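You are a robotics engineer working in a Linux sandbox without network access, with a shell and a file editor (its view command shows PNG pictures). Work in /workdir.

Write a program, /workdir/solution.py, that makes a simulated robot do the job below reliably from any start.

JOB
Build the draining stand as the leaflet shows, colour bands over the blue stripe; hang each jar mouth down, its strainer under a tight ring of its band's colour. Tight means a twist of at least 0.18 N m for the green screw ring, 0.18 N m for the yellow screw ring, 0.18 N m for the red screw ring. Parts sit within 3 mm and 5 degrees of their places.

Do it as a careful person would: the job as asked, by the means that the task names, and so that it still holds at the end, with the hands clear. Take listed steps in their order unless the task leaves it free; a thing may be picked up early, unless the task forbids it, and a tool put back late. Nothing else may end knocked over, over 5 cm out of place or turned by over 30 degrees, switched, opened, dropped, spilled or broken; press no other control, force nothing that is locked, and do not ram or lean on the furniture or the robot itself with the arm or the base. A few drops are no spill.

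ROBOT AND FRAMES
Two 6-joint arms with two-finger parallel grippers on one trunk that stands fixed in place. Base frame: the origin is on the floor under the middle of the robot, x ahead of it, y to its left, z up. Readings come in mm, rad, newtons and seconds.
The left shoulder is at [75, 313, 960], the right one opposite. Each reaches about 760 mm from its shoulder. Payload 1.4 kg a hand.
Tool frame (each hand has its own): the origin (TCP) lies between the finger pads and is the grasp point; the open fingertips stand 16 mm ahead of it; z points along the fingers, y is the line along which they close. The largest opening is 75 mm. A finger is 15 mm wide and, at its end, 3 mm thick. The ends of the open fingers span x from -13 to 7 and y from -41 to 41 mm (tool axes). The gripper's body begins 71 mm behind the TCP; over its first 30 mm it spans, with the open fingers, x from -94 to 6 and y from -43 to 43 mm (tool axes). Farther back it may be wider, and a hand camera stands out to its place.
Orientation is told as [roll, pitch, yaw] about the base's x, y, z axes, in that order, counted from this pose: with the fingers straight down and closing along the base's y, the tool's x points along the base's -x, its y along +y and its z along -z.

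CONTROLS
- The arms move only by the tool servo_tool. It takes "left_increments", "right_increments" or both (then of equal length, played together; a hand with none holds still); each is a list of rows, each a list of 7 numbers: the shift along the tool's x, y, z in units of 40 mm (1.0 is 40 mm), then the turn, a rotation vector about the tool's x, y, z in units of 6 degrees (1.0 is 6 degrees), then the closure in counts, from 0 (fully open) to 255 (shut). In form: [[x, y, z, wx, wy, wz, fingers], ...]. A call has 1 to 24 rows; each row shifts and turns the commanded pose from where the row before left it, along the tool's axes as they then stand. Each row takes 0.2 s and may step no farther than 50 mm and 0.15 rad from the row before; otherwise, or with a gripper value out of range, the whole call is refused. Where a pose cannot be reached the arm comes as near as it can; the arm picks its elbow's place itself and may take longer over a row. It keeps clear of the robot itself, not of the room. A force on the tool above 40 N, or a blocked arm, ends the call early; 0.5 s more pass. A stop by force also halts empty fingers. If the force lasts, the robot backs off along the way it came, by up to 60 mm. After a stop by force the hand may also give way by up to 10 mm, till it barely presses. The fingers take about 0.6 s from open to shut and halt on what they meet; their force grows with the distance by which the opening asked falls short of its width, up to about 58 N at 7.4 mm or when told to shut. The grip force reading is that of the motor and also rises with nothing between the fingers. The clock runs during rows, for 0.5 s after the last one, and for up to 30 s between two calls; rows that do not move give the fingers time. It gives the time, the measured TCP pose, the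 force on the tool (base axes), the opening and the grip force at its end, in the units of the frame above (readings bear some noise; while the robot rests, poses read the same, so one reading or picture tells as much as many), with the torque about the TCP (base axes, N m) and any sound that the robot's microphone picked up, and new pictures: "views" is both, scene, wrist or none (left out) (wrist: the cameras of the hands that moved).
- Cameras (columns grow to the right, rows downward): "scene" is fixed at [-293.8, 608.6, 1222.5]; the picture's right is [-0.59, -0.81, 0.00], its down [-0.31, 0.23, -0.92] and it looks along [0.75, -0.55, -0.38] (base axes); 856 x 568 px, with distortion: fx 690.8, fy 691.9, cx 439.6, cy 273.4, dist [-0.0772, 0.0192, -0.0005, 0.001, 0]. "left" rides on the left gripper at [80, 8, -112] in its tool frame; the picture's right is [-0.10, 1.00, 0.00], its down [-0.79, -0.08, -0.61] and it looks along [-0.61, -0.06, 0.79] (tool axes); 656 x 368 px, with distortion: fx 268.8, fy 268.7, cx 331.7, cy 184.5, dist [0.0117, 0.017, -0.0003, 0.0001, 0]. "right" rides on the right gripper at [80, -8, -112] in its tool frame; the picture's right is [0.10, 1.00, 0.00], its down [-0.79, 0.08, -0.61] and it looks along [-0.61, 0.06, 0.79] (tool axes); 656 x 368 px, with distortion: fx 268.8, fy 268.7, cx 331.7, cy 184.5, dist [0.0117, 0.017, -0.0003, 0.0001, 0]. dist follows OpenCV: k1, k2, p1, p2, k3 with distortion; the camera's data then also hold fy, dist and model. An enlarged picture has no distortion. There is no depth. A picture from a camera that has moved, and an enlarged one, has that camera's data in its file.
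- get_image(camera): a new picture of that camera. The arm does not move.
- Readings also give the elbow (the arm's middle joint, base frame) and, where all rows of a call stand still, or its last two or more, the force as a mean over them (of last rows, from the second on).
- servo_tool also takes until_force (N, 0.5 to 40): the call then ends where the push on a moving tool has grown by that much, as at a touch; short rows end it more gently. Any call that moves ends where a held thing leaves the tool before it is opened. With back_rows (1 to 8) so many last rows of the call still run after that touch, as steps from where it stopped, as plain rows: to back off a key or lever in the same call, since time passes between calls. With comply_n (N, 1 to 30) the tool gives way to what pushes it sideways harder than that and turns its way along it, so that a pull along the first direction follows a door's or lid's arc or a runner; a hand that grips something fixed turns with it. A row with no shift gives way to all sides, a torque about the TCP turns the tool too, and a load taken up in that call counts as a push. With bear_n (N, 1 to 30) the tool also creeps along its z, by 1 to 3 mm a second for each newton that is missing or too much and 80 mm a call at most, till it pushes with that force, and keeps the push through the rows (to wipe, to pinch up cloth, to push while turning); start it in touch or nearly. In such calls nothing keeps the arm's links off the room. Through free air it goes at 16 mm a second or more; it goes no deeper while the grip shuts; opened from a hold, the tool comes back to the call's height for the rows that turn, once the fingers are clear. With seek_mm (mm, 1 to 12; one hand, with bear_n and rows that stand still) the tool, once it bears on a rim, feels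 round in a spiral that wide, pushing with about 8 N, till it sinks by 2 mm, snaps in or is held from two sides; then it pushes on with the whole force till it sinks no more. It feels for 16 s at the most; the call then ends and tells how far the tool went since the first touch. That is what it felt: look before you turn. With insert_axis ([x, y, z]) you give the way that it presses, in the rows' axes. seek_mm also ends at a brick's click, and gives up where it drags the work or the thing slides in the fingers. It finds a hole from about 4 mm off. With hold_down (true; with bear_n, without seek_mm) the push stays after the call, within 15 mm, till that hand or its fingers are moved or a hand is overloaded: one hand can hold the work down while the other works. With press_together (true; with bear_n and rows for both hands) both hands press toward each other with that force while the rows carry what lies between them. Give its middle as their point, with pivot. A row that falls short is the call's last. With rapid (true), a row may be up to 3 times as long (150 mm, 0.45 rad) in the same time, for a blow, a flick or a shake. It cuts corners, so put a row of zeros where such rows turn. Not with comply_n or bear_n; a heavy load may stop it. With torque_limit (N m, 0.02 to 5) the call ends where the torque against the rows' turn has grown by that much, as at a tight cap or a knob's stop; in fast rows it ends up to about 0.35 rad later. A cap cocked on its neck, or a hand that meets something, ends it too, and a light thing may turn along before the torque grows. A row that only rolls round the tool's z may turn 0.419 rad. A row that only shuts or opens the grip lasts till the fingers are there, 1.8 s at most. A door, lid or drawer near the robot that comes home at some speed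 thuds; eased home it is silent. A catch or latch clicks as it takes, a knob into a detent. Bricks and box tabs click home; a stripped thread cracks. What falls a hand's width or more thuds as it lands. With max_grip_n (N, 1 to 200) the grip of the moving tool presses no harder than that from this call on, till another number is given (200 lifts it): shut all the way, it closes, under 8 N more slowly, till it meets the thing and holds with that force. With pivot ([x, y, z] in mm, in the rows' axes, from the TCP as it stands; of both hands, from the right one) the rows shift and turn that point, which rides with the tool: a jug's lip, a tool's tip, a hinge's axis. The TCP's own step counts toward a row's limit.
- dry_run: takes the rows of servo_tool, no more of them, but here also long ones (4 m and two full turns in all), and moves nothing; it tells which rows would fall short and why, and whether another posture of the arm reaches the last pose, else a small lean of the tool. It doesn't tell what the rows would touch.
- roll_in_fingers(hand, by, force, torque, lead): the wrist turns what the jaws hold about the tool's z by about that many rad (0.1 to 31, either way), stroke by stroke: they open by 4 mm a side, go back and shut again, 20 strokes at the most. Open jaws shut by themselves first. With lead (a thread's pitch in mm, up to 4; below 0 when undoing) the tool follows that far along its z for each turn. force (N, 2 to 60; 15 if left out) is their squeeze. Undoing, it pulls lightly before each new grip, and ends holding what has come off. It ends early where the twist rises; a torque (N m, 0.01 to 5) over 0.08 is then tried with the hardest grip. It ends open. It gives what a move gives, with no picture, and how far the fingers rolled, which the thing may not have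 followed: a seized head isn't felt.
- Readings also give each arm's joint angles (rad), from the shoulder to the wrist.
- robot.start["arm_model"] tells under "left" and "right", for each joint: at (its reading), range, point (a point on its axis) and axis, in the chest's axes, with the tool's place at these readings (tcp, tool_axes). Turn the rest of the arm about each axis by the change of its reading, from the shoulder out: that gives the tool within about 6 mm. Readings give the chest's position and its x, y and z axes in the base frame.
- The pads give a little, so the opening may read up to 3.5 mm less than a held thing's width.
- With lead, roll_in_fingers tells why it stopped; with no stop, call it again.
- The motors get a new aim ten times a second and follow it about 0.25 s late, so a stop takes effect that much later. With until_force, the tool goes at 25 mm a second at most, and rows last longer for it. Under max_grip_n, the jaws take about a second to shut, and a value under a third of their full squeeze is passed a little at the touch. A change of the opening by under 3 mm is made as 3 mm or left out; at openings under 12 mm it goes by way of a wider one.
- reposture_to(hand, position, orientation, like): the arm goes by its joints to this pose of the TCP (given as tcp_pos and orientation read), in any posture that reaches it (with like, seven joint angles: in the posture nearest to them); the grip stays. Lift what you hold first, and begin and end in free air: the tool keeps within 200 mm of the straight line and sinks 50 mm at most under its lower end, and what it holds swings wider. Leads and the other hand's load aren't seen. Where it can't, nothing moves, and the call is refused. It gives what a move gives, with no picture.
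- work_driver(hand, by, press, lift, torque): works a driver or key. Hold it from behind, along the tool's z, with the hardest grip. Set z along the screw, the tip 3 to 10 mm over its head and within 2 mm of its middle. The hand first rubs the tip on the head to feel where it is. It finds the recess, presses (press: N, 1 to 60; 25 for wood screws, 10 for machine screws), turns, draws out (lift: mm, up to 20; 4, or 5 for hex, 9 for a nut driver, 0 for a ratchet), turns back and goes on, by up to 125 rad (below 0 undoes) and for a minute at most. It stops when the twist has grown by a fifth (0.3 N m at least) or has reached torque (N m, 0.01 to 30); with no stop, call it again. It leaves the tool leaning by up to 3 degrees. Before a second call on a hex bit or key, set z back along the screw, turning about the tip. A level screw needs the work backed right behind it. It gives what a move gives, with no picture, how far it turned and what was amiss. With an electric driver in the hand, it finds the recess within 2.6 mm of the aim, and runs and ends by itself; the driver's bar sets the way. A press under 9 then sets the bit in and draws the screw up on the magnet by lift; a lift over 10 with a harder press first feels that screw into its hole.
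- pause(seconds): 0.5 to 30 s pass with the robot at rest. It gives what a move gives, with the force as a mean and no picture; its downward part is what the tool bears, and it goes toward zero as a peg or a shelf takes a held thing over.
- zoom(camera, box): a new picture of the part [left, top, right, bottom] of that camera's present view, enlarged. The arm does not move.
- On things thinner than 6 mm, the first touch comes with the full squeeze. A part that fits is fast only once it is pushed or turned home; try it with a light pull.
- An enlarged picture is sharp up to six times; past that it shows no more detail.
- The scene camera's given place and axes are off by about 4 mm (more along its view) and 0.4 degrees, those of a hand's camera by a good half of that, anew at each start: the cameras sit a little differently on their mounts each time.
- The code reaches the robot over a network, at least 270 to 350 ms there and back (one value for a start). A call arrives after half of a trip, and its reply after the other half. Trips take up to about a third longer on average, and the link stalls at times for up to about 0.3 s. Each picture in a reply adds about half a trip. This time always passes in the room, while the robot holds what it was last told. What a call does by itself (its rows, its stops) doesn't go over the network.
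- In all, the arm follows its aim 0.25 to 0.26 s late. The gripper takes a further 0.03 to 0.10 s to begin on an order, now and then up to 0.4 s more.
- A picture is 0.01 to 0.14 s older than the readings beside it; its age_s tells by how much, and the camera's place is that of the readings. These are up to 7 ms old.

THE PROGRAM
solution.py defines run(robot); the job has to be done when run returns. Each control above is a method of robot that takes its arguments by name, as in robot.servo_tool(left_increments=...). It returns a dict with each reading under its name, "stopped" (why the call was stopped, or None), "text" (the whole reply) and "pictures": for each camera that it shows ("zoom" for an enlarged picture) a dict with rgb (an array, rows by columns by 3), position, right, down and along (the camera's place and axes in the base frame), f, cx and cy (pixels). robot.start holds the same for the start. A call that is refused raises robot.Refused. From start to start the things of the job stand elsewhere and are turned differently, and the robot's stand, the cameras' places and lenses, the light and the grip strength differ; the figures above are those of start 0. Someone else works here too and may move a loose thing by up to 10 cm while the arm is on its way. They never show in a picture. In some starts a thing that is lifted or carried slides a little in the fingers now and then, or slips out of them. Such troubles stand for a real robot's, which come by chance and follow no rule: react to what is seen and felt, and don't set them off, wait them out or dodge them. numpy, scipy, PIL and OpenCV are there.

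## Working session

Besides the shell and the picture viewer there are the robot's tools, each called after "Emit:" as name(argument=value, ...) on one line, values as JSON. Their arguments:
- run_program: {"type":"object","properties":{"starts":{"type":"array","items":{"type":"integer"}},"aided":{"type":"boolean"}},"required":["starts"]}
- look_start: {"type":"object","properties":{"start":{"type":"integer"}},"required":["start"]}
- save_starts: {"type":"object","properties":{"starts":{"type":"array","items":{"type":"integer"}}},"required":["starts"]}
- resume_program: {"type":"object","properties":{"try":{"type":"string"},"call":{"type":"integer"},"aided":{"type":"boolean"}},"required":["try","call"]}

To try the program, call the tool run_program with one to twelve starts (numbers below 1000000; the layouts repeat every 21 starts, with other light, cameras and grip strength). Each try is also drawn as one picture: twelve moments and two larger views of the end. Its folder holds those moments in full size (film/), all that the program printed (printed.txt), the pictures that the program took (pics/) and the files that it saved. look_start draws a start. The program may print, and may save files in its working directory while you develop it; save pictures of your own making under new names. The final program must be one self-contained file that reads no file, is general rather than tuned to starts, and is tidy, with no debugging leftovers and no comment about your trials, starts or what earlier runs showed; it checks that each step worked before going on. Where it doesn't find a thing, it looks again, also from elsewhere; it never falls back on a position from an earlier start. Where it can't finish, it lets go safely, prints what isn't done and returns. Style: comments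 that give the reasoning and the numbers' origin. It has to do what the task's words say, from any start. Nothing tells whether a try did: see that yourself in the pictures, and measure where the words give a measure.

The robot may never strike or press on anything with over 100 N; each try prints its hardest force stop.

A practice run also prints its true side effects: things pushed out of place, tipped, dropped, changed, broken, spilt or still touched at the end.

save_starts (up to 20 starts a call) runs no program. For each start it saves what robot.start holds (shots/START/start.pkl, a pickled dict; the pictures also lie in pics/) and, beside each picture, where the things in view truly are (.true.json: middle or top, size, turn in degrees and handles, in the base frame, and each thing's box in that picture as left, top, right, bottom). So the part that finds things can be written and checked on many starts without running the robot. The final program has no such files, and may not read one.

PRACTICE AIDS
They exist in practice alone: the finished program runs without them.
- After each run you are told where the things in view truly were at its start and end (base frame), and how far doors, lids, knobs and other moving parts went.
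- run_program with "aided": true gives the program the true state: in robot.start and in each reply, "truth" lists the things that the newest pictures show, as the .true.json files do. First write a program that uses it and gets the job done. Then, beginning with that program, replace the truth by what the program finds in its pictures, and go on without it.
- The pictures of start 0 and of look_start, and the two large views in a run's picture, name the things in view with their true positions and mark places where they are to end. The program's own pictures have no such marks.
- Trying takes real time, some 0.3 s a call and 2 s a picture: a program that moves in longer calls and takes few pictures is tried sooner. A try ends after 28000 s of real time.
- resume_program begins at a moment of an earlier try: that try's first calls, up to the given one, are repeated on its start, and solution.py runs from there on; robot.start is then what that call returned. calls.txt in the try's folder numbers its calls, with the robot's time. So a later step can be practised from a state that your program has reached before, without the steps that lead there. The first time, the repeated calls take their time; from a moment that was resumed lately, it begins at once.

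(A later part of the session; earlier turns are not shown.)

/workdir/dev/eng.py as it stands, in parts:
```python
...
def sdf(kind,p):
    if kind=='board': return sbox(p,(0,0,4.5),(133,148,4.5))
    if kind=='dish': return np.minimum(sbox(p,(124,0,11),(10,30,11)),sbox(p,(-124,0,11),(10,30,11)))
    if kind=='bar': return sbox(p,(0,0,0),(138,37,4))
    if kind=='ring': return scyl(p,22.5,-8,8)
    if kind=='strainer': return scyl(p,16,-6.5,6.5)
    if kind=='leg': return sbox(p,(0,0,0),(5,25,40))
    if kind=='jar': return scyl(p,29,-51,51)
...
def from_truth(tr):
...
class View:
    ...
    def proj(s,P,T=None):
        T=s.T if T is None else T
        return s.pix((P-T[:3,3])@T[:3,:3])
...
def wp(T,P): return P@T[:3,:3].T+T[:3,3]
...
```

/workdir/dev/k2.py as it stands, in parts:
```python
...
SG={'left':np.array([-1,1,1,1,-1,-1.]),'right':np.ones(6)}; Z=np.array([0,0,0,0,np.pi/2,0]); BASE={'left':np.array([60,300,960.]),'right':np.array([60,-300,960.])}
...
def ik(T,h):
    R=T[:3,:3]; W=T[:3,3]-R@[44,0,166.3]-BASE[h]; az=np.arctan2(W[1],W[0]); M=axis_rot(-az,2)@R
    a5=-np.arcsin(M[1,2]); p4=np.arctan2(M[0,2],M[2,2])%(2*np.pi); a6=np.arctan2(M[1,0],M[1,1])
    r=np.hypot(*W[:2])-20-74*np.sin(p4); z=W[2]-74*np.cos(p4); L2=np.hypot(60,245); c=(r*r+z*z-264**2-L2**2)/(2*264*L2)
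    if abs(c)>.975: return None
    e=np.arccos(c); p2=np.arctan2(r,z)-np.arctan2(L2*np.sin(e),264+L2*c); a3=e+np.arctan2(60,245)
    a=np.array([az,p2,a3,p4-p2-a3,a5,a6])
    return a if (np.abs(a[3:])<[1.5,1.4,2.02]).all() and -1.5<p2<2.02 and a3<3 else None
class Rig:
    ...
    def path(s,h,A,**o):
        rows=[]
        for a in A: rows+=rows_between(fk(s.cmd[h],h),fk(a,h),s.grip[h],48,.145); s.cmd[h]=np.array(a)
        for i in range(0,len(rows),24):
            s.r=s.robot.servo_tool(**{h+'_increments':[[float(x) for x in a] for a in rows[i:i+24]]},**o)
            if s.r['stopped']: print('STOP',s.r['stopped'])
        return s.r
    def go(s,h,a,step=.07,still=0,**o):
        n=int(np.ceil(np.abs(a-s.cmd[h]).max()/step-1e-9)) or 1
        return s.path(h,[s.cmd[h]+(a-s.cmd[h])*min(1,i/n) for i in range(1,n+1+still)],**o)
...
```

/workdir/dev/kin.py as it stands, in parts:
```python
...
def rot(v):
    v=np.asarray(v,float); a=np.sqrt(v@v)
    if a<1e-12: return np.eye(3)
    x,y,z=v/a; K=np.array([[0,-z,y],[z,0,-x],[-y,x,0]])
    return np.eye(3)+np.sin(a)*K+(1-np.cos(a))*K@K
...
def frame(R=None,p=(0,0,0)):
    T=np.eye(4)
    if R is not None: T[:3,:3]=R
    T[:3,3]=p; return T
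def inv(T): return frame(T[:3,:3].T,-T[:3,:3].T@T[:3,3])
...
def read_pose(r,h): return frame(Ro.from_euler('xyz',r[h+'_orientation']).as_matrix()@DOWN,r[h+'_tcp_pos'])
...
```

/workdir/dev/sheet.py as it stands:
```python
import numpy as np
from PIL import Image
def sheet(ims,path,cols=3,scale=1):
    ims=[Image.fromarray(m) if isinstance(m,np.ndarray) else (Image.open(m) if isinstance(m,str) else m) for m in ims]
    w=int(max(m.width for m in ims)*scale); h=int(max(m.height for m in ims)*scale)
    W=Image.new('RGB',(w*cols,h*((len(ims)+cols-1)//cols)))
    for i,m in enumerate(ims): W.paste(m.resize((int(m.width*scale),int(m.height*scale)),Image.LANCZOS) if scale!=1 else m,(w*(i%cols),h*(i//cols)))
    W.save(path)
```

Emit:
run_program(starts=[0,2,9])

```text
start 0: the program ran to its end; ended at 52 s after 18 calls; force stops 0; side effects: none; picture: runs/006_start0/film.png
truly, at the start (base frame, mm): drip dish middle [540.0, 90.0, 746.0], turned -90.0 degrees; holed bar middle [513.0, 490.0, 765.0], turned -2.0 degrees; stand leg middle [599.0, 377.0, 785.0], turned -92.0 degrees; stand leg middle [597.0, 317.0, 785.0], turned -92.0 degrees; sprouting jar middle [425.0, 72.0, 786.0], turned -129.0 degrees; mesh strainer middle [556.0, -284.0, 751.0], turned -175.0 degrees; sprouting jar middle [646.0, -256.0, 796.0], turned 46.0 degrees; mesh strainer middle [780.0, -371.0, 741.0], turned 47.0 degrees; sprouting jar middle [644.0, -43.0, 762.0], turned 4.0 degrees; mesh strainer middle [430.0, -221.0, 751.0], turned -97.0 degrees; green screw ring middle [341.0, 226.0, 743.0], turned -156.0 degrees; yellow screw ring middle [409.0, 383.0, 753.0], turned -92.0 degrees; red screw ring middle [499.0, 380.0, 753.0], turned -92.0 degrees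; draining stand parts board middle [510.0, 410.0, 748.0], turned -92.0 degrees; draining stand parts board middle [508.0, -247.0, 740.0], turned -88.0 degrees
truly, at the end (base frame, mm): drip dish middle [540.0, 90.0, 746.0], turned -90.0 degrees; holed bar middle [513.0, 490.0, 765.0], turned -2.0 degrees; stand leg middle [599.0, 377.0, 785.0], turned -92.0 degrees; stand leg middle [597.0, 317.0, 785.0], turned -92.0 degrees; sprouting jar middle [425.0, 72.0, 786.0], turned -129.0 degrees; mesh strainer middle [556.0, -284.0, 751.0], turned -175.0 degrees; sprouting jar middle [646.0, -256.0, 796.0], turned 46.0 degrees; mesh strainer middle [780.0, -371.0, 741.0], turned 47.0 degrees; sprouting jar middle [644.0, -43.0, 762.0], turned 4.0 degrees; mesh strainer middle [430.0, -221.0, 751.0], turned -97.0 degrees; green screw ring middle [341.0, 226.0, 743.0], turned -156.0 degrees; yellow screw ring middle [409.0, 383.0, 753.0], turned -92.0 degrees; red screw ring middle [499.0, 380.0, 753.0], turned -92.0 degrees; draining stand parts board middle [508.0, -247.0, 740.0], turned -88.0 degrees; draining stand parts board middle [510.0, 410.0, 748.0], turned -92.0 degrees; draining stand leaflet middle [858.0, 81.0, 868.0], turned -82.0 degrees
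none sock [0.1, 0, -1]
none sock [0.6, 0, -1]
none sock [0.2, 0.6, -1]
none sock [0.3, -0.6, -1]
none leg [0.4, 0, -1]
none bar [0, 0, -1]
none bar [0.8, 0, -0.8]
none bar [0, 0.8, -0.8]
none ring [0, 0, -1]
none ring [1, 0, -0.8]
none str [0, 0, -1]
none str [1, 0, -0.7]
none jar [0, 0, -1]

start 2: the program ran to its end; ended at 132 s after 59 calls; force stops 0; side effects: none; picture: runs/006_start2/film.png
truly, at the start (base frame, mm): drip dish middle [440.0, 140.0, 746.0], turned -90.0 degrees; holed bar middle [410.0, 530.0, 765.0], turned 0.0 degrees; stand leg middle [500.0, 420.0, 785.0], turned -90.0 degrees; stand leg middle [500.0, 360.0, 785.0], turned -90.0 degrees; sprouting jar middle [311.0, 2.0, 786.0], turned -45.0 degrees; mesh strainer middle [609.0, -340.0, 741.0], turned -36.0 degrees; sprouting jar middle [349.0, -224.0, 796.0], turned -131.0 degrees; mesh strainer middle [336.0, -358.0, 741.0], turned 51.0 degrees; sprouting jar middle [349.0, -92.0, 796.0], turned -95.0 degrees; mesh strainer middle [570.0, -200.0, 747.0], turned 47.0 degrees; green screw ring middle [263.0, 268.0, 743.0], turned 54.0 degrees; yellow screw ring middle [310.0, 420.0, 753.0], turned -90.0 degrees; red screw ring middle [400.0, 420.0, 753.0], turned -90.0 degrees; napkin middle [581.0, -443.0, 757.0], its own corners [[689.0, -446.0, 741.0], [591.0, -408.0, 735.0], [471.0, -418.0, 736.0], [561.0, -502.0, 736.0]], 16% lying open; draining stand parts board middle [410.0, 450.0, 748.0], turned -90.0 degrees; draining stand parts board middle [410.0, -170.0, 740.0], turned -90.0 degrees
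truly, at the end (base frame, mm): drip dish middle [440.0, 140.0, 746.0], turned -90.0 degrees; holed bar middle [410.0, 530.0, 765.0], turned 0.0 degrees; stand leg middle [500.0, 420.0, 785.0], turned -90.0 degrees; stand leg middle [500.0, 360.0, 785.0], turned -90.0 degrees; sprouting jar middle [311.0, 2.0, 786.0], turned -45.0 degrees; mesh strainer middle [609.0, -340.0, 741.0], turned -36.0 degrees; sprouting jar middle [349.0, -224.0, 796.0], turned -131.0 degrees; mesh strainer middle [336.0, -358.0, 741.0], turned 51.0 degrees; sprouting jar middle [349.0, -92.0, 796.0], turned -95.0 degrees; mesh strainer middle [570.0, -200.0, 747.0], turned 47.0 degrees; green screw ring middle [263.0, 268.0, 743.0], turned 54.0 degrees; yellow screw ring middle [310.0, 420.0, 753.0], turned -90.0 degrees; red screw ring middle [400.0, 420.0, 753.0], turned -90.0 degrees; draining stand parts board middle [410.0, 450.0, 748.0], turned -90.0 degrees; draining stand parts board middle [410.0, -170.0, 740.0], turned -90.0 degrees; napkin middle [581.0, -443.0, 757.0], its own corners [[689.0, -446.0, 741.0], [591.0, -408.0, 735.0], [471.0, -418.0, 736.0], [561.0, -502.0, 736.0]], 16% lying open
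23] [-1.9, 0.8, -1.1] [0.02, -0.02, -0.02]
 -0.3 [-0.19 -0.15  0.08  0.04 -0.18 -0.3 ] [0.5, 0.0, 0.6] [0.0, 0.0, 0.0]
 -0.3 [ 0.   -0.44 -0.23 -0.28 -0.19 -0.23] [0.9, -0.1, 0.6] [-0.02, 0.03, 0.03]
 -0.3 [-0.03  0.05  0.29  0.13 -0.3  -0.26] [2.3, 1.1, -0.1] [-0.02, 0.0, -0.01]
 -0.3 [-0.35 -0.25  0.01 -0.15 -0.6  -0.58] [0.6, -0.3, 0.2] [-0.03, 0.01, -0.01]
 -1.0 [-0.19 -0.35 -0.17 -0.32 -0.4  -0.47] [-2.9, 1.2, -0.8] [0.02, -0.01, -0.01]
 -4.0 [-0.16 -0.1   0.04 -0.15 -0.28 -0.06] [1.4, -0.7, 0.6] [-0.02, 0.0, -0.01]
  6.0 [0.1  0.45 0.54 0.46 0.1  0.33] [-0.9, -1.7, -0.3] [0.02, -0.03, 0.0]
 -6.0 [-0.21 -0.19 -0.11  0.04 -0.43 -0.11] [2.0, -0.5, 0.5] [0.0, 0.04, -0.05]
  0.0 [-0.22 -0.28 -0.2  -0.07 -0.45 -0.12] [0.0, 0.2, -0.2] [0.02, 0.02, -0.02]
  6.0 [ 0.06  0.61  0.66  0.41  0.18 -0.04] [-4.7, -1.0, -1.0] [0.04, -0.08, 0.03]
  1.0 [-0.07  0.78  0.86  0.57 -0.04  0.07] [-1.4, 0.4, -0.6] [-0.01, -0.01, 0.03]
  0.3 [ 0.01  0.76  0.77  0.52  0.02 -0.04] [-0.9, -0.7, -0.3] [-0.02, -0.02, 0.0]
  0.3 [0.09 0.56 0.49 0.23 0.28 0.23] [-1.7, 0.6, -0.6] [0.01, -0.05, 0.01]
  0.3 [ 0.06  0.4   0.07 -0.14  0.16  0.03] [-1.0, 0.4, -0.3] [0.01, -0.01, 0.05]
  0.0 [0.08 0.48 0.21 0.04 0.23 0.05] [-1.4, 0.1, -0.9] [0.02, -0.01, 0.02]
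 -0.3 [-0.    0.26 -0.02 -0.21 -0.01 -0.17] [-0.2, 0.3, 0.0] [-0.01, 0.0, -0.04]
 -0.3 [-0.22 -0.06 -0.42 -0.65 -0.37 -0.4 ] [-0.4, -0.3, 0.6] [-0.02, -0.01, -0.02]
 -0.3 [-0.07 -0.08  0.08  0.07 -0.09 -0.06] [0.4, 0.0, 0.5] [-0.01, -0.01, -0.02]
 -0.3 [-0.15 -0.32 -0.11 -0.18 -0.38 -0.18] [0.1, -0.5, -0.8] [0.03, -0.01, -0.03]
 -0.3 [-0.13 -0.31 -0.13 -0.23 -0.31  0.  ] [1.3, -0.9, 0.3] [0.02, 0.01, -0.03]
 -1.0 [-0.19 -0.47 -0.24 -0.41 -0.34 -0.13] [-0.4, 0.5, -1.1] [-0.01, -0.04, 0.0]
 -4.0 [-0.12 -0.39 -0.22 -0.53 -0.14  0.02] [3.3, 0.4, -0.1] [0.01, 0.04, -0.05]
  6.0 [0.08 0.51 0.55 0.36 0.15 0.04] [-5.9, 0.2, -1.6] [0.05, -0.06, 0.01]
 -6.0 [-0.3  -0.31 -0.15 -0.12 -0.31 -0.07] [0.5, -0.4, -1.1] [-0.01, -0.03, 0.0]
  0.0 [-0.11 -0.3  -0.07 -0.05 -0.3  -0.06] [0.6, 0.1, -0.6] [0.03, 0.01, 0.01]
repost 1.3999999999999915 [-0.25 -0.33  0.31 -0.24 -0.08 -0.01] 0.6, 0.0, 0.1]
right_torque: [-0.02, -0.02, 0.02]
right_grip_width: 0.0
right_gripper_force: 40.5
right_joint angles: [0.002, -0.269, 0.0, 2.135, 0.494, 1.573, -0.002]
right_elbow: [9.9, -300.1, 1214.1]
chest position: [0.1, 0.0, 960.1]
chest axes: [[1.0, 0.0, 0.0], [0.0, 1.0, 0.0], [0.0, 0.0, 1.0]]
[ 0.26  0.62 -0.28  0.4   0.42  0.23]
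[-0.1  -0.29  0.11 -0.36 -0.43  0.01]

start 9: the program ran to its end; ended at 84 s after 49 calls; force stops 0; side effects: none; picture: runs/006_start9/film.png
truly, at the start (base frame, mm): drip dish middle [490.0, 140.0, 746.0], turned -90.0 degrees; holed bar middle [456.0, 564.0, 765.0], turned 6.0 degrees; stand leg middle [557.0, 464.0, 785.0], turned -84.0 degrees; stand leg middle [563.0, 404.0, 785.0], turned -84.0 degrees; sprouting jar middle [535.0, -85.0, 796.0], turned -44.0 degrees; mesh strainer middle [621.0, -82.0, 751.0], turned 19.0 degrees; sprouting jar middle [373.0, -33.0, 796.0], turned -175.0 degrees; mesh strainer middle [321.0, 152.0, 741.0], turned -40.0 degrees; sprouting jar middle [409.0, -348.0, 762.0], turned 0.0 degrees; mesh strainer middle [314.0, 72.0, 741.0], turned 89.0 degrees; green screw ring middle [604.0, 184.0, 743.0], turned 40.0 degrees; yellow screw ring middle [368.0, 445.0, 753.0], turned -84.0 degrees; red screw ring middle [457.0, 454.0, 753.0], turned -84.0 degrees; draining stand parts board middle [493.0, -155.0, 740.0], turned -91.0 degrees; napkin middle [631.0, -444.0, 757.0], its own corners [[739.0, -446.0, 741.0], [641.0, -408.0, 735.0], [521.0, -418.0, 736.0], [610.0, -502.0, 736.0]], 16% lying open; draining stand parts board middle [464.0, 485.0, 748.0], turned -84.0 degrees
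truly, at the end (base frame, mm): drip dish middle [490.0, 140.0, 746.0], turned -90.0 degrees; holed bar middle [456.0, 564.0, 765.0], turned 6.0 degrees; stand leg middle [557.0, 464.0, 785.0], turned -84.0 degrees; stand leg middle [563.0, 404.0, 785.0], turned -84.0 degrees; sprouting jar middle [535.0, -85.0, 796.0], turned -44.0 degrees; mesh strainer middle [621.0, -82.0, 751.0], turned 19.0 degrees; sprouting jar middle [373.0, -33.0, 796.0], turned -175.0 degrees; sprouting jar middle [409.0, -348.0, 762.0], turned 0.0 degrees; mesh strainer middle [314.0, 72.0, 741.0], turned 89.0 degrees; green screw ring middle [604.0, 184.0, 743.0], turned 40.0 degrees; yellow screw ring middle [368.0, 445.0, 753.0], turned -84.0 degrees; red screw ring middle [457.0, 454.0, 753.0], turned -84.0 degrees; draining stand parts board middle [493.0, -155.0, 740.0], turned -91.0 degrees; draining stand parts board middle [464.0, 485.0, 748.0], turned -84.0 degrees; napkin middle [631.0, -444.0, 757.0], its own corners [[739.0, -446.0, 741.0], [641.0, -408.0, 735.0], [521.0, -418.0, 736.0], [610.0, -502.0, 736.0]], 16% lying open; draining stand leaflet middle [780.0, 140.0, 868.0], turned -90.0 degrees
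0.18  0.    0.    0.11] [-1.5, 0.2, -0.6] [0.01, -0.01, -0.01]
 -0.3 [-0.13 -0.11 -0.08  0.01 -0.06 -0.13] [0.3, 0.2, 0.5] [-0.02, 0.04, 0.0]
 -0.3 [-0.26 -0.33 -0.25 -0.25 -0.3  -0.26] [1.6, -0.6, 1.8] [0.01, 0.06, -0.03]
 -0.3 [-0.13 -0.23 -0.22 -0.22 -0.25 -0.24] [1.4, 0.5, 1.0] [0.05, -0.01, -0.01]
 -0.3 [-0.21 -0.43 -0.39 -0.5  -0.55 -0.38] [0.8, -0.3, 0.1] [0.0, 0.0, -0.01]
 -1.0 [-0.25 -0.28 -0.49 -0.61 -0.21 -0.14] [3.5, 0.7, 0.8] [-0.01, 0.03, -0.02]
 -4.0 [-0.25 -0.17 -0.15 -0.38 -0.52 -0.49] [1.0, 0.7, 1.1] [-0.03, 0.01, -0.02]
  6.0 [0.21 0.71 0.78 0.37 0.39 0.32] [-2.9, 0.2, -1.0] [0.06, -0.03, -0.02]
 -6.0 [-0.21 -0.1  -0.18 -0.36 -0.5  -0.45] [1.0, -0.1, 1.0] [-0.01, 0.02, -0.04]
  0.0 [-0.21 -0.21 -0.27 -0.45 -0.52 -0.51] [0.3, -0.3, -0.7] [-0.03, 0.0, -0.02]
  6.0 [0.08 0.73 0.49 0.11 0.3  0.11] [-2.0, 0.1, -0.8] [0.05, -0.03, 0.03]
  1.0 [ 0.03  0.8   0.44 -0.04  0.32  0.25] [-0.7, 0.1, -0.9] [-0.02, 0.03, 0.02]
  0.3 [0.13 0.9  0.71 0.19 0.2  0.3 ] [-0.7, -0.4, 0.3] [0.04, -0.01, 0.04]
  0.3 [ 0.23  0.92  0.92  0.29  0.41 -0.07] [-1.9, 0.3, -0.5] [0.01, 0.0, 0.06]
  0.3 [ 0.06  0.6   0.47  0.18  0.04 -0.06] [-2.7, -1.2, -1.4] [0.05, -0.05, 0.04]
  0.0 [ 0.13  0.7   0.63  0.35  0.2  -0.01] [-0.8, -0.3, 0.7] [0.0, -0.02, 0.01]
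 -0.3 [-0.06  0.4   0.36  0.13 -0.13 -0.26] [1.1, -0.2, -0.1] [-0.01, 0.02, 0.0]
 -0.3 [-0.08  0.08 -0.03 -0.23 -0.16 -0.1 ] [1.7, -0.5, 0.5] [0.0, 0.02, -0.01]
 -0.3 [-0.06 -0.17  0.08  0.05 -0.15 -0.38] [3.3, 0.3, 0.6] [0.01, 0.04, -0.03]
 -0.3 [-0.18 -0.21  0.26  0.19 -0.29 -0.07] [2.6, 0.3, 1.0] [0.03, 0.03, -0.04]
 -0.3 [-0.21 -0.54 -0.12 -0.21 -0.56 -0.25] [0.8, -0.2, -0.1] [0.03, -0.02, -0.04]
 -1.0 [-0.04 -0.33 -0.02 -0.17 -0.3  -0.24] [1.6, 0.5, -0.3] [0.03, 0.02, -0.04]
 -4.0 [-0.2  -0.39 -0.08 -0.19 -0.42 -0.15] [1.6, 0.4, -0.4] [0.0, 0.05, -0.01]
  6.0 [0.35 0.24 0.12 0.08 0.46 0.31] [-1.2, 0.1, 0.3] [-0.01, -0.03, 0.02]
 -6.0 [ 0.04 -0.48  0.05  0.12 -0.21  0.07] [4.4, 0.6, 0.8] [0.02, 0.06, -0.06]
  0.0 [-0.03 -0.52  0.07  0.08 -0.31 -0.02] [2.4, 0.4, 0.9] [0.02, 0.01, -0.01]
repost 1.2999999999999972 [-0.07 -0.3   0.27 -0.09  0.27  0.21] , -0.5, -0.1]
right_torque: [-0.03, -0.03, -0.01]
right_grip_width: 0.0
right_gripper_force: 43.8
right_joint angles: [0.003, -0.276, 0.0, 2.142, 0.492, 1.571, -0.002]
right_elbow: [7.9, -300.0, 1214.2]
chest position: [0.0, 0.1, 960.0]
chest axes: [[1.0, 0.0, 0.0], [0.0, 1.0, 0.0], [0.0, 0.0, 1.0]]
[0.08 0.02 0.17 0.19 0.24 0.01]
[-0.09 -0.08 -0.38 -0.2  -0.11 -0.04]
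```

```bash
cd /workdir/dev; head -12 ../runs/006_start2/printed.txt; cat > grip_view.py <<'EOF'
import pickle
from eng import *
from sheet import *
L=pickle.load(open('../runs/006_start2/log.pkl','rb')); ims=[]
for h,n,r,_ in L:
    if n!='grip': continue
    v=View(r['pictures']['scene']); T=read_pose(r,h); u=v.proj(wp(T,np.array([[-10,0,-90.]])))[0].astype(int)
    im=(255*(v.rgb/255.)**.55).astype(np.uint8).copy()
    for a,b,c in(((0,0,0),(20,0,0),(255,0,0)),((0,0,0),(0,20,0),(0,255,0)),((0,0,0),(0,0,20),(0,0,255))):
        p=v.proj(wp(T,np.array([a,b],float))).astype(int); cv2.line(im,tuple(p[0]),tuple(p[1]),c,1)
    ims.append(Image.fromarray(im).crop((u[0]-200,u[1]-170,u[0]+200,u[1]+170)))
sheet(ims,'../view/a.png',3,1.5)
EOF
python3 grip_view.py
```

```text
0 75.1 0.1
60 57.1 0.1
120 40.0 0.1
180 22.0 0.0
255 0.0 40.3
0 75.1 0.1
60 57.1 0.0
120 40.0 0.0
180 22.0 0.1
255 0.0 39.9
  6.0 [0.05 0.15 0.12 0.07 0.2  0.16] [2.6, -0.3, 1.2] [0.0, 0.03, 0.06]
  1.0 [0.37 0.38 0.24 0.04 0.4  0.37] [-0.8, -0.3, -0.7] [0.01, -0.04, 0.0]
```

View /workdir/view/a.png

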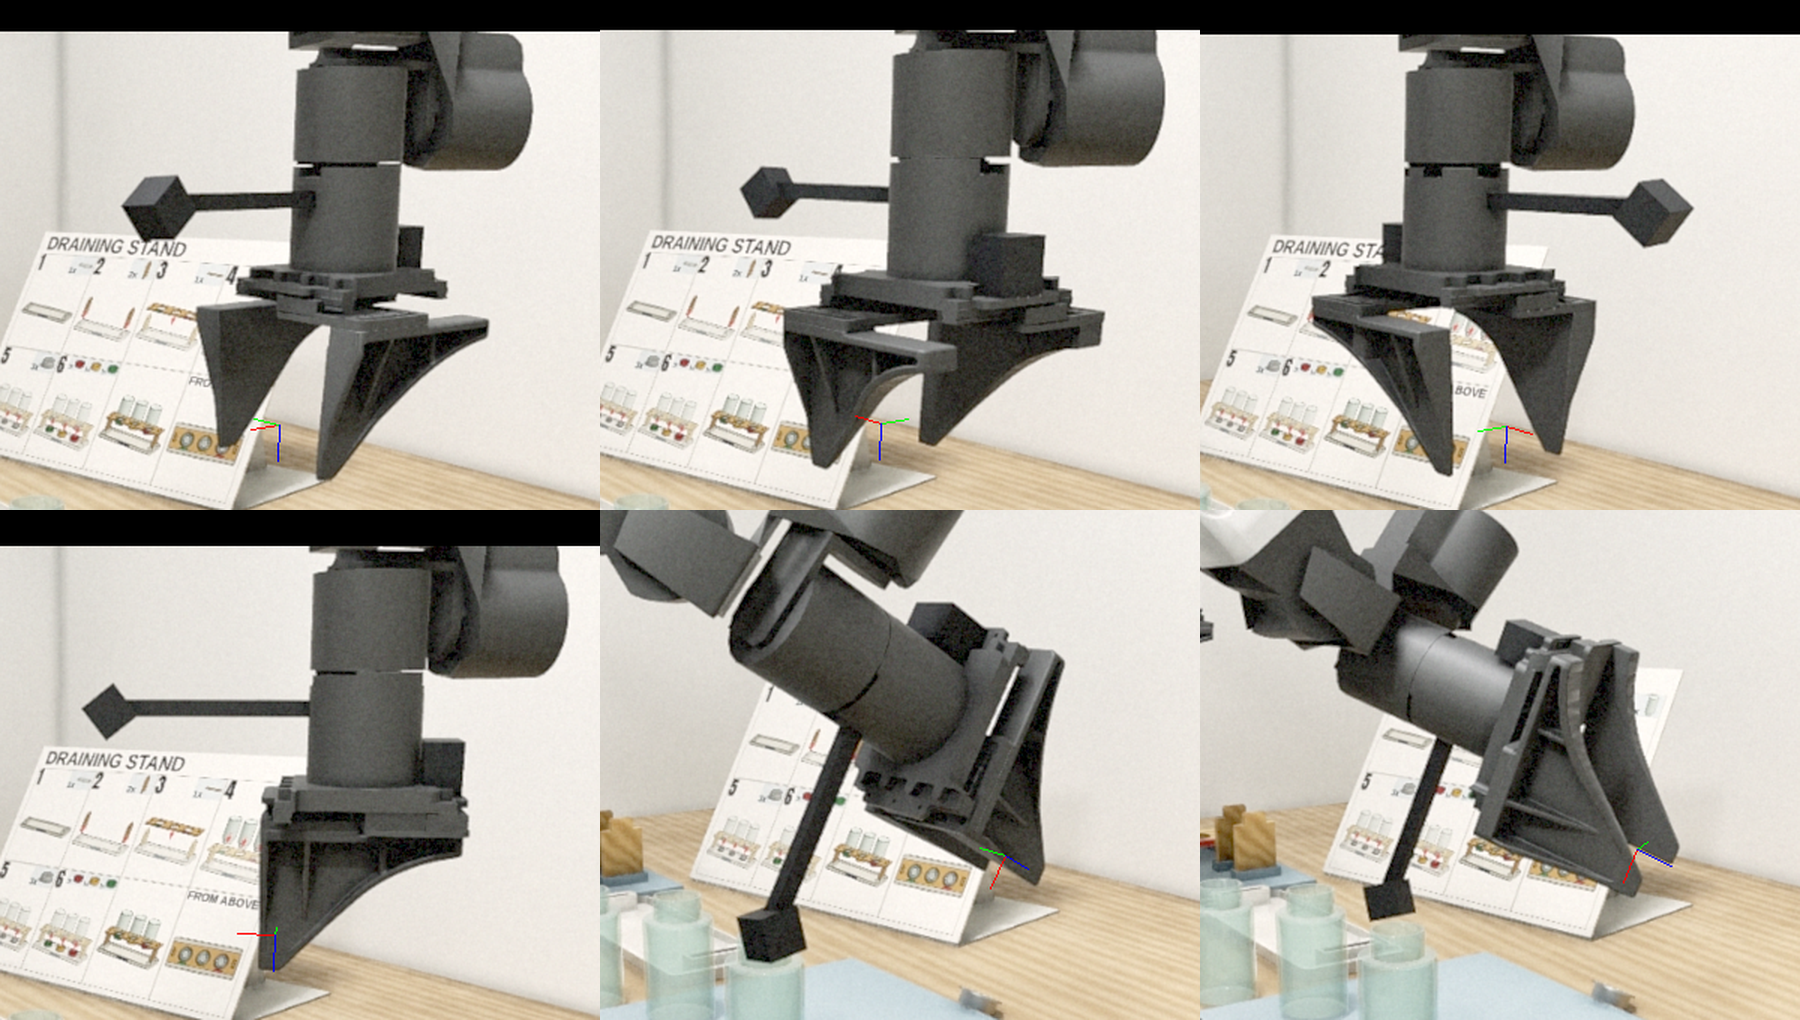

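```bash
cd /workdir; cat > solution.py <<'EOF'
import sys, os, time, pickle
sys.path.insert(0,'/workdir/dev')
from k2 import *
from eng import sdf, from_truth, wp
np.set_printoptions(precision=2,suppress=True,linewidth=200)
SP=np.array([(x,s*y,z,r) for s in(-1,1) for x,y,z,r in[(0,40,12,6),(-5,42,-8,12),(-10,46,-32,16),(-35,46,-35,16),(-60,46,-45,16),(-85,46,-52,14),(-20,20,-70,25),(-70,20,-70,25)]]+[(89,0,-120,20),(50,0,-120,10),(20,0,-120,10),(-44,0,-110,35),(-44,0,-160,35),(-100,0,-170,45)],float)
def clear(T,things):
    P=wp(T,SP[:,:3]); d=P[:,2]-745
    for k,O in things: d=np.minimum(d,sdf(k,wp(inv(O),P)))
    return min((d-SP[:,3]).min(),760-P[:,0].max())
def aimed(h,P,d0,dist,u,v,C,things):
    d0=np.array(d0,float); d0/=np.linalg.norm(d0); ray=np.array([(u-331.7)/268.8,(v-184.5)/268.8,1]); ray/=np.linalg.norm(ray); best=None
    rng=np.random.default_rng(0)
    for i in range(1500):
        d=d0+rng.normal(size=3)*.2; d/=np.linalg.norm(d); ds=dist*rng.uniform(1,1.4)
        T=frame(rot(d*rng.uniform(0,6.3))@Ro.align_vectors([d],[ray])[0].as_matrix(),P-d*ds)@inv(C); a=ik(T,h)
        if a is None: continue
        c=np.linalg.norm(d-d0)+ds/dist
        if (best is None or c<best[0]) and clear(T,things)>15: best=(c,a)
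    return best and best[1]
def run(robot):
    g=Rig(robot); st=robot.start; log=[]; things=from_truth(st['truth'])
    C={h:inv(read_pose(st,h))@frame(np.array([st['pictures'][h][k] for k in('right','down','along')]).T,st['pictures'][h]['position']) for h in SG}
    jobs=[('left','sock',[540,214,756],d,170) for d in([.1,0,-1],[.7,0,-1],[.3,.6,-1],[.3,-.7,-1])]
    jobs+=[('left','leg',[598,347,800],d,200) for d in([.4,0,-1],[1,0,-.6],[.3,-1,-.9],[.3,1,-1])]
    jobs+=[('left','bar',[410,494,769],d,170) for d in([0,0,-1],[.8,0,-.6],[0,.8,-.6])]
    jobs+=[('left','ring',[409,383,757],d,160) for d in([0,0,-1],[1,0,-.5])]
    jobs+=[('right','str',[430,-221,755],d,160) for d in([0,0,-1],[1,0,-.4])]
    jobs+=[('left','jar',[425,72,825],d,160) for d in([0,0,-1],[.5,-1,-.3],[.5,-.6,-1])]
    home=dict(g.cmd)
    for h,n,P,d,dist in jobs:
        a=aimed(h,np.array(P,float),d,dist,331,85,C[h],things)
        if a is None: print('none',n,d); continue
        off=np.radians([-.32,-.25,-.47,-1.63,-1.14,1.36] if h=='left' else [.27,-.09,.09,-2.14,1.41,.1])*SG[h]+np.radians([0,-.4,.3,.4,0,0])
        g.go(h,home[h]); pre=a.copy(); pre[1]-=.35
        g.go(h,pre)
        r=g.go(h,a-off,still=2,views='wrist'); z=robot.zoom(camera=h,box=[331-100,85-56,331+100,85+56])
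        log.append((h,n,r,z['pictures']['zoom']))
        g.go(h,pre)
        if h=='right' or n=='ring': g.go(h,home[h])
    pickle.dump(log,open('log.pkl','wb'))
EOF
```

```text
(no output)
```

Emit:
run_program(starts=[0], aided=true)

```text
start 0: the program ran to its end; ended at 314 s after 108 calls; force stops 0; side effects: none; picture: runs/007_start0/film.png
truly, at the start (base frame, mm): drip dish middle [540.0, 90.0, 746.0], turned -90.0 degrees; holed bar middle [513.0, 490.0, 765.0], turned -2.0 degrees; stand leg middle [599.0, 377.0, 785.0], turned -92.0 degrees; stand leg middle [597.0, 317.0, 785.0], turned -92.0 degrees; sprouting jar middle [425.0, 72.0, 786.0], turned -129.0 degrees; mesh strainer middle [556.0, -284.0, 751.0], turned -175.0 degrees; sprouting jar middle [646.0, -256.0, 796.0], turned 46.0 degrees; mesh strainer middle [780.0, -371.0, 741.0], turned 47.0 degrees; sprouting jar middle [644.0, -43.0, 762.0], turned 4.0 degrees; mesh strainer middle [430.0, -221.0, 751.0], turned -97.0 degrees; green screw ring middle [341.0, 226.0, 743.0], turned -156.0 degrees; yellow screw ring middle [409.0, 383.0, 753.0], turned -92.0 degrees; red screw ring middle [499.0, 380.0, 753.0], turned -92.0 degrees; draining stand parts board middle [510.0, 410.0, 748.0], turned -92.0 degrees; draining stand parts board middle [508.0, -247.0, 740.0], turned -88.0 degrees
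truly, at the end (base frame, mm): drip dish middle [540.0, 90.0, 746.0], turned -90.0 degrees; holed bar middle [513.0, 490.0, 765.0], turned -2.0 degrees; stand leg middle [599.0, 377.0, 785.0], turned -92.0 degrees; stand leg middle [597.0, 317.0, 785.0], turned -92.0 degrees; sprouting jar middle [425.0, 72.0, 786.0], turned -129.0 degrees; mesh strainer middle [556.0, -284.0, 751.0], turned -175.0 degrees; sprouting jar middle [646.0, -256.0, 796.0], turned 46.0 degrees; mesh strainer middle [780.0, -371.0, 741.0], turned 47.0 degrees; sprouting jar middle [644.0, -43.0, 762.0], turned 4.0 degrees; mesh strainer middle [430.0, -221.0, 751.0], turned -97.0 degrees; green screw ring middle [341.0, 226.0, 743.0], turned -156.0 degrees; yellow screw ring middle [409.0, 383.0, 753.0], turned -92.0 degrees; red screw ring middle [499.0, 380.0, 753.0], turned -92.0 degrees; draining stand parts board middle [508.0, -247.0, 740.0], turned -88.0 degrees
```

```bash
cd /workdir/dev; python3 -c "
import pickle; from sheet import *
L=pickle.load(open('../runs/007_start0/log.pkl','rb'))
sheet([l[3]['rgb'] for l in L],'../view/a.png',3)"
```

```text
(no output)
```

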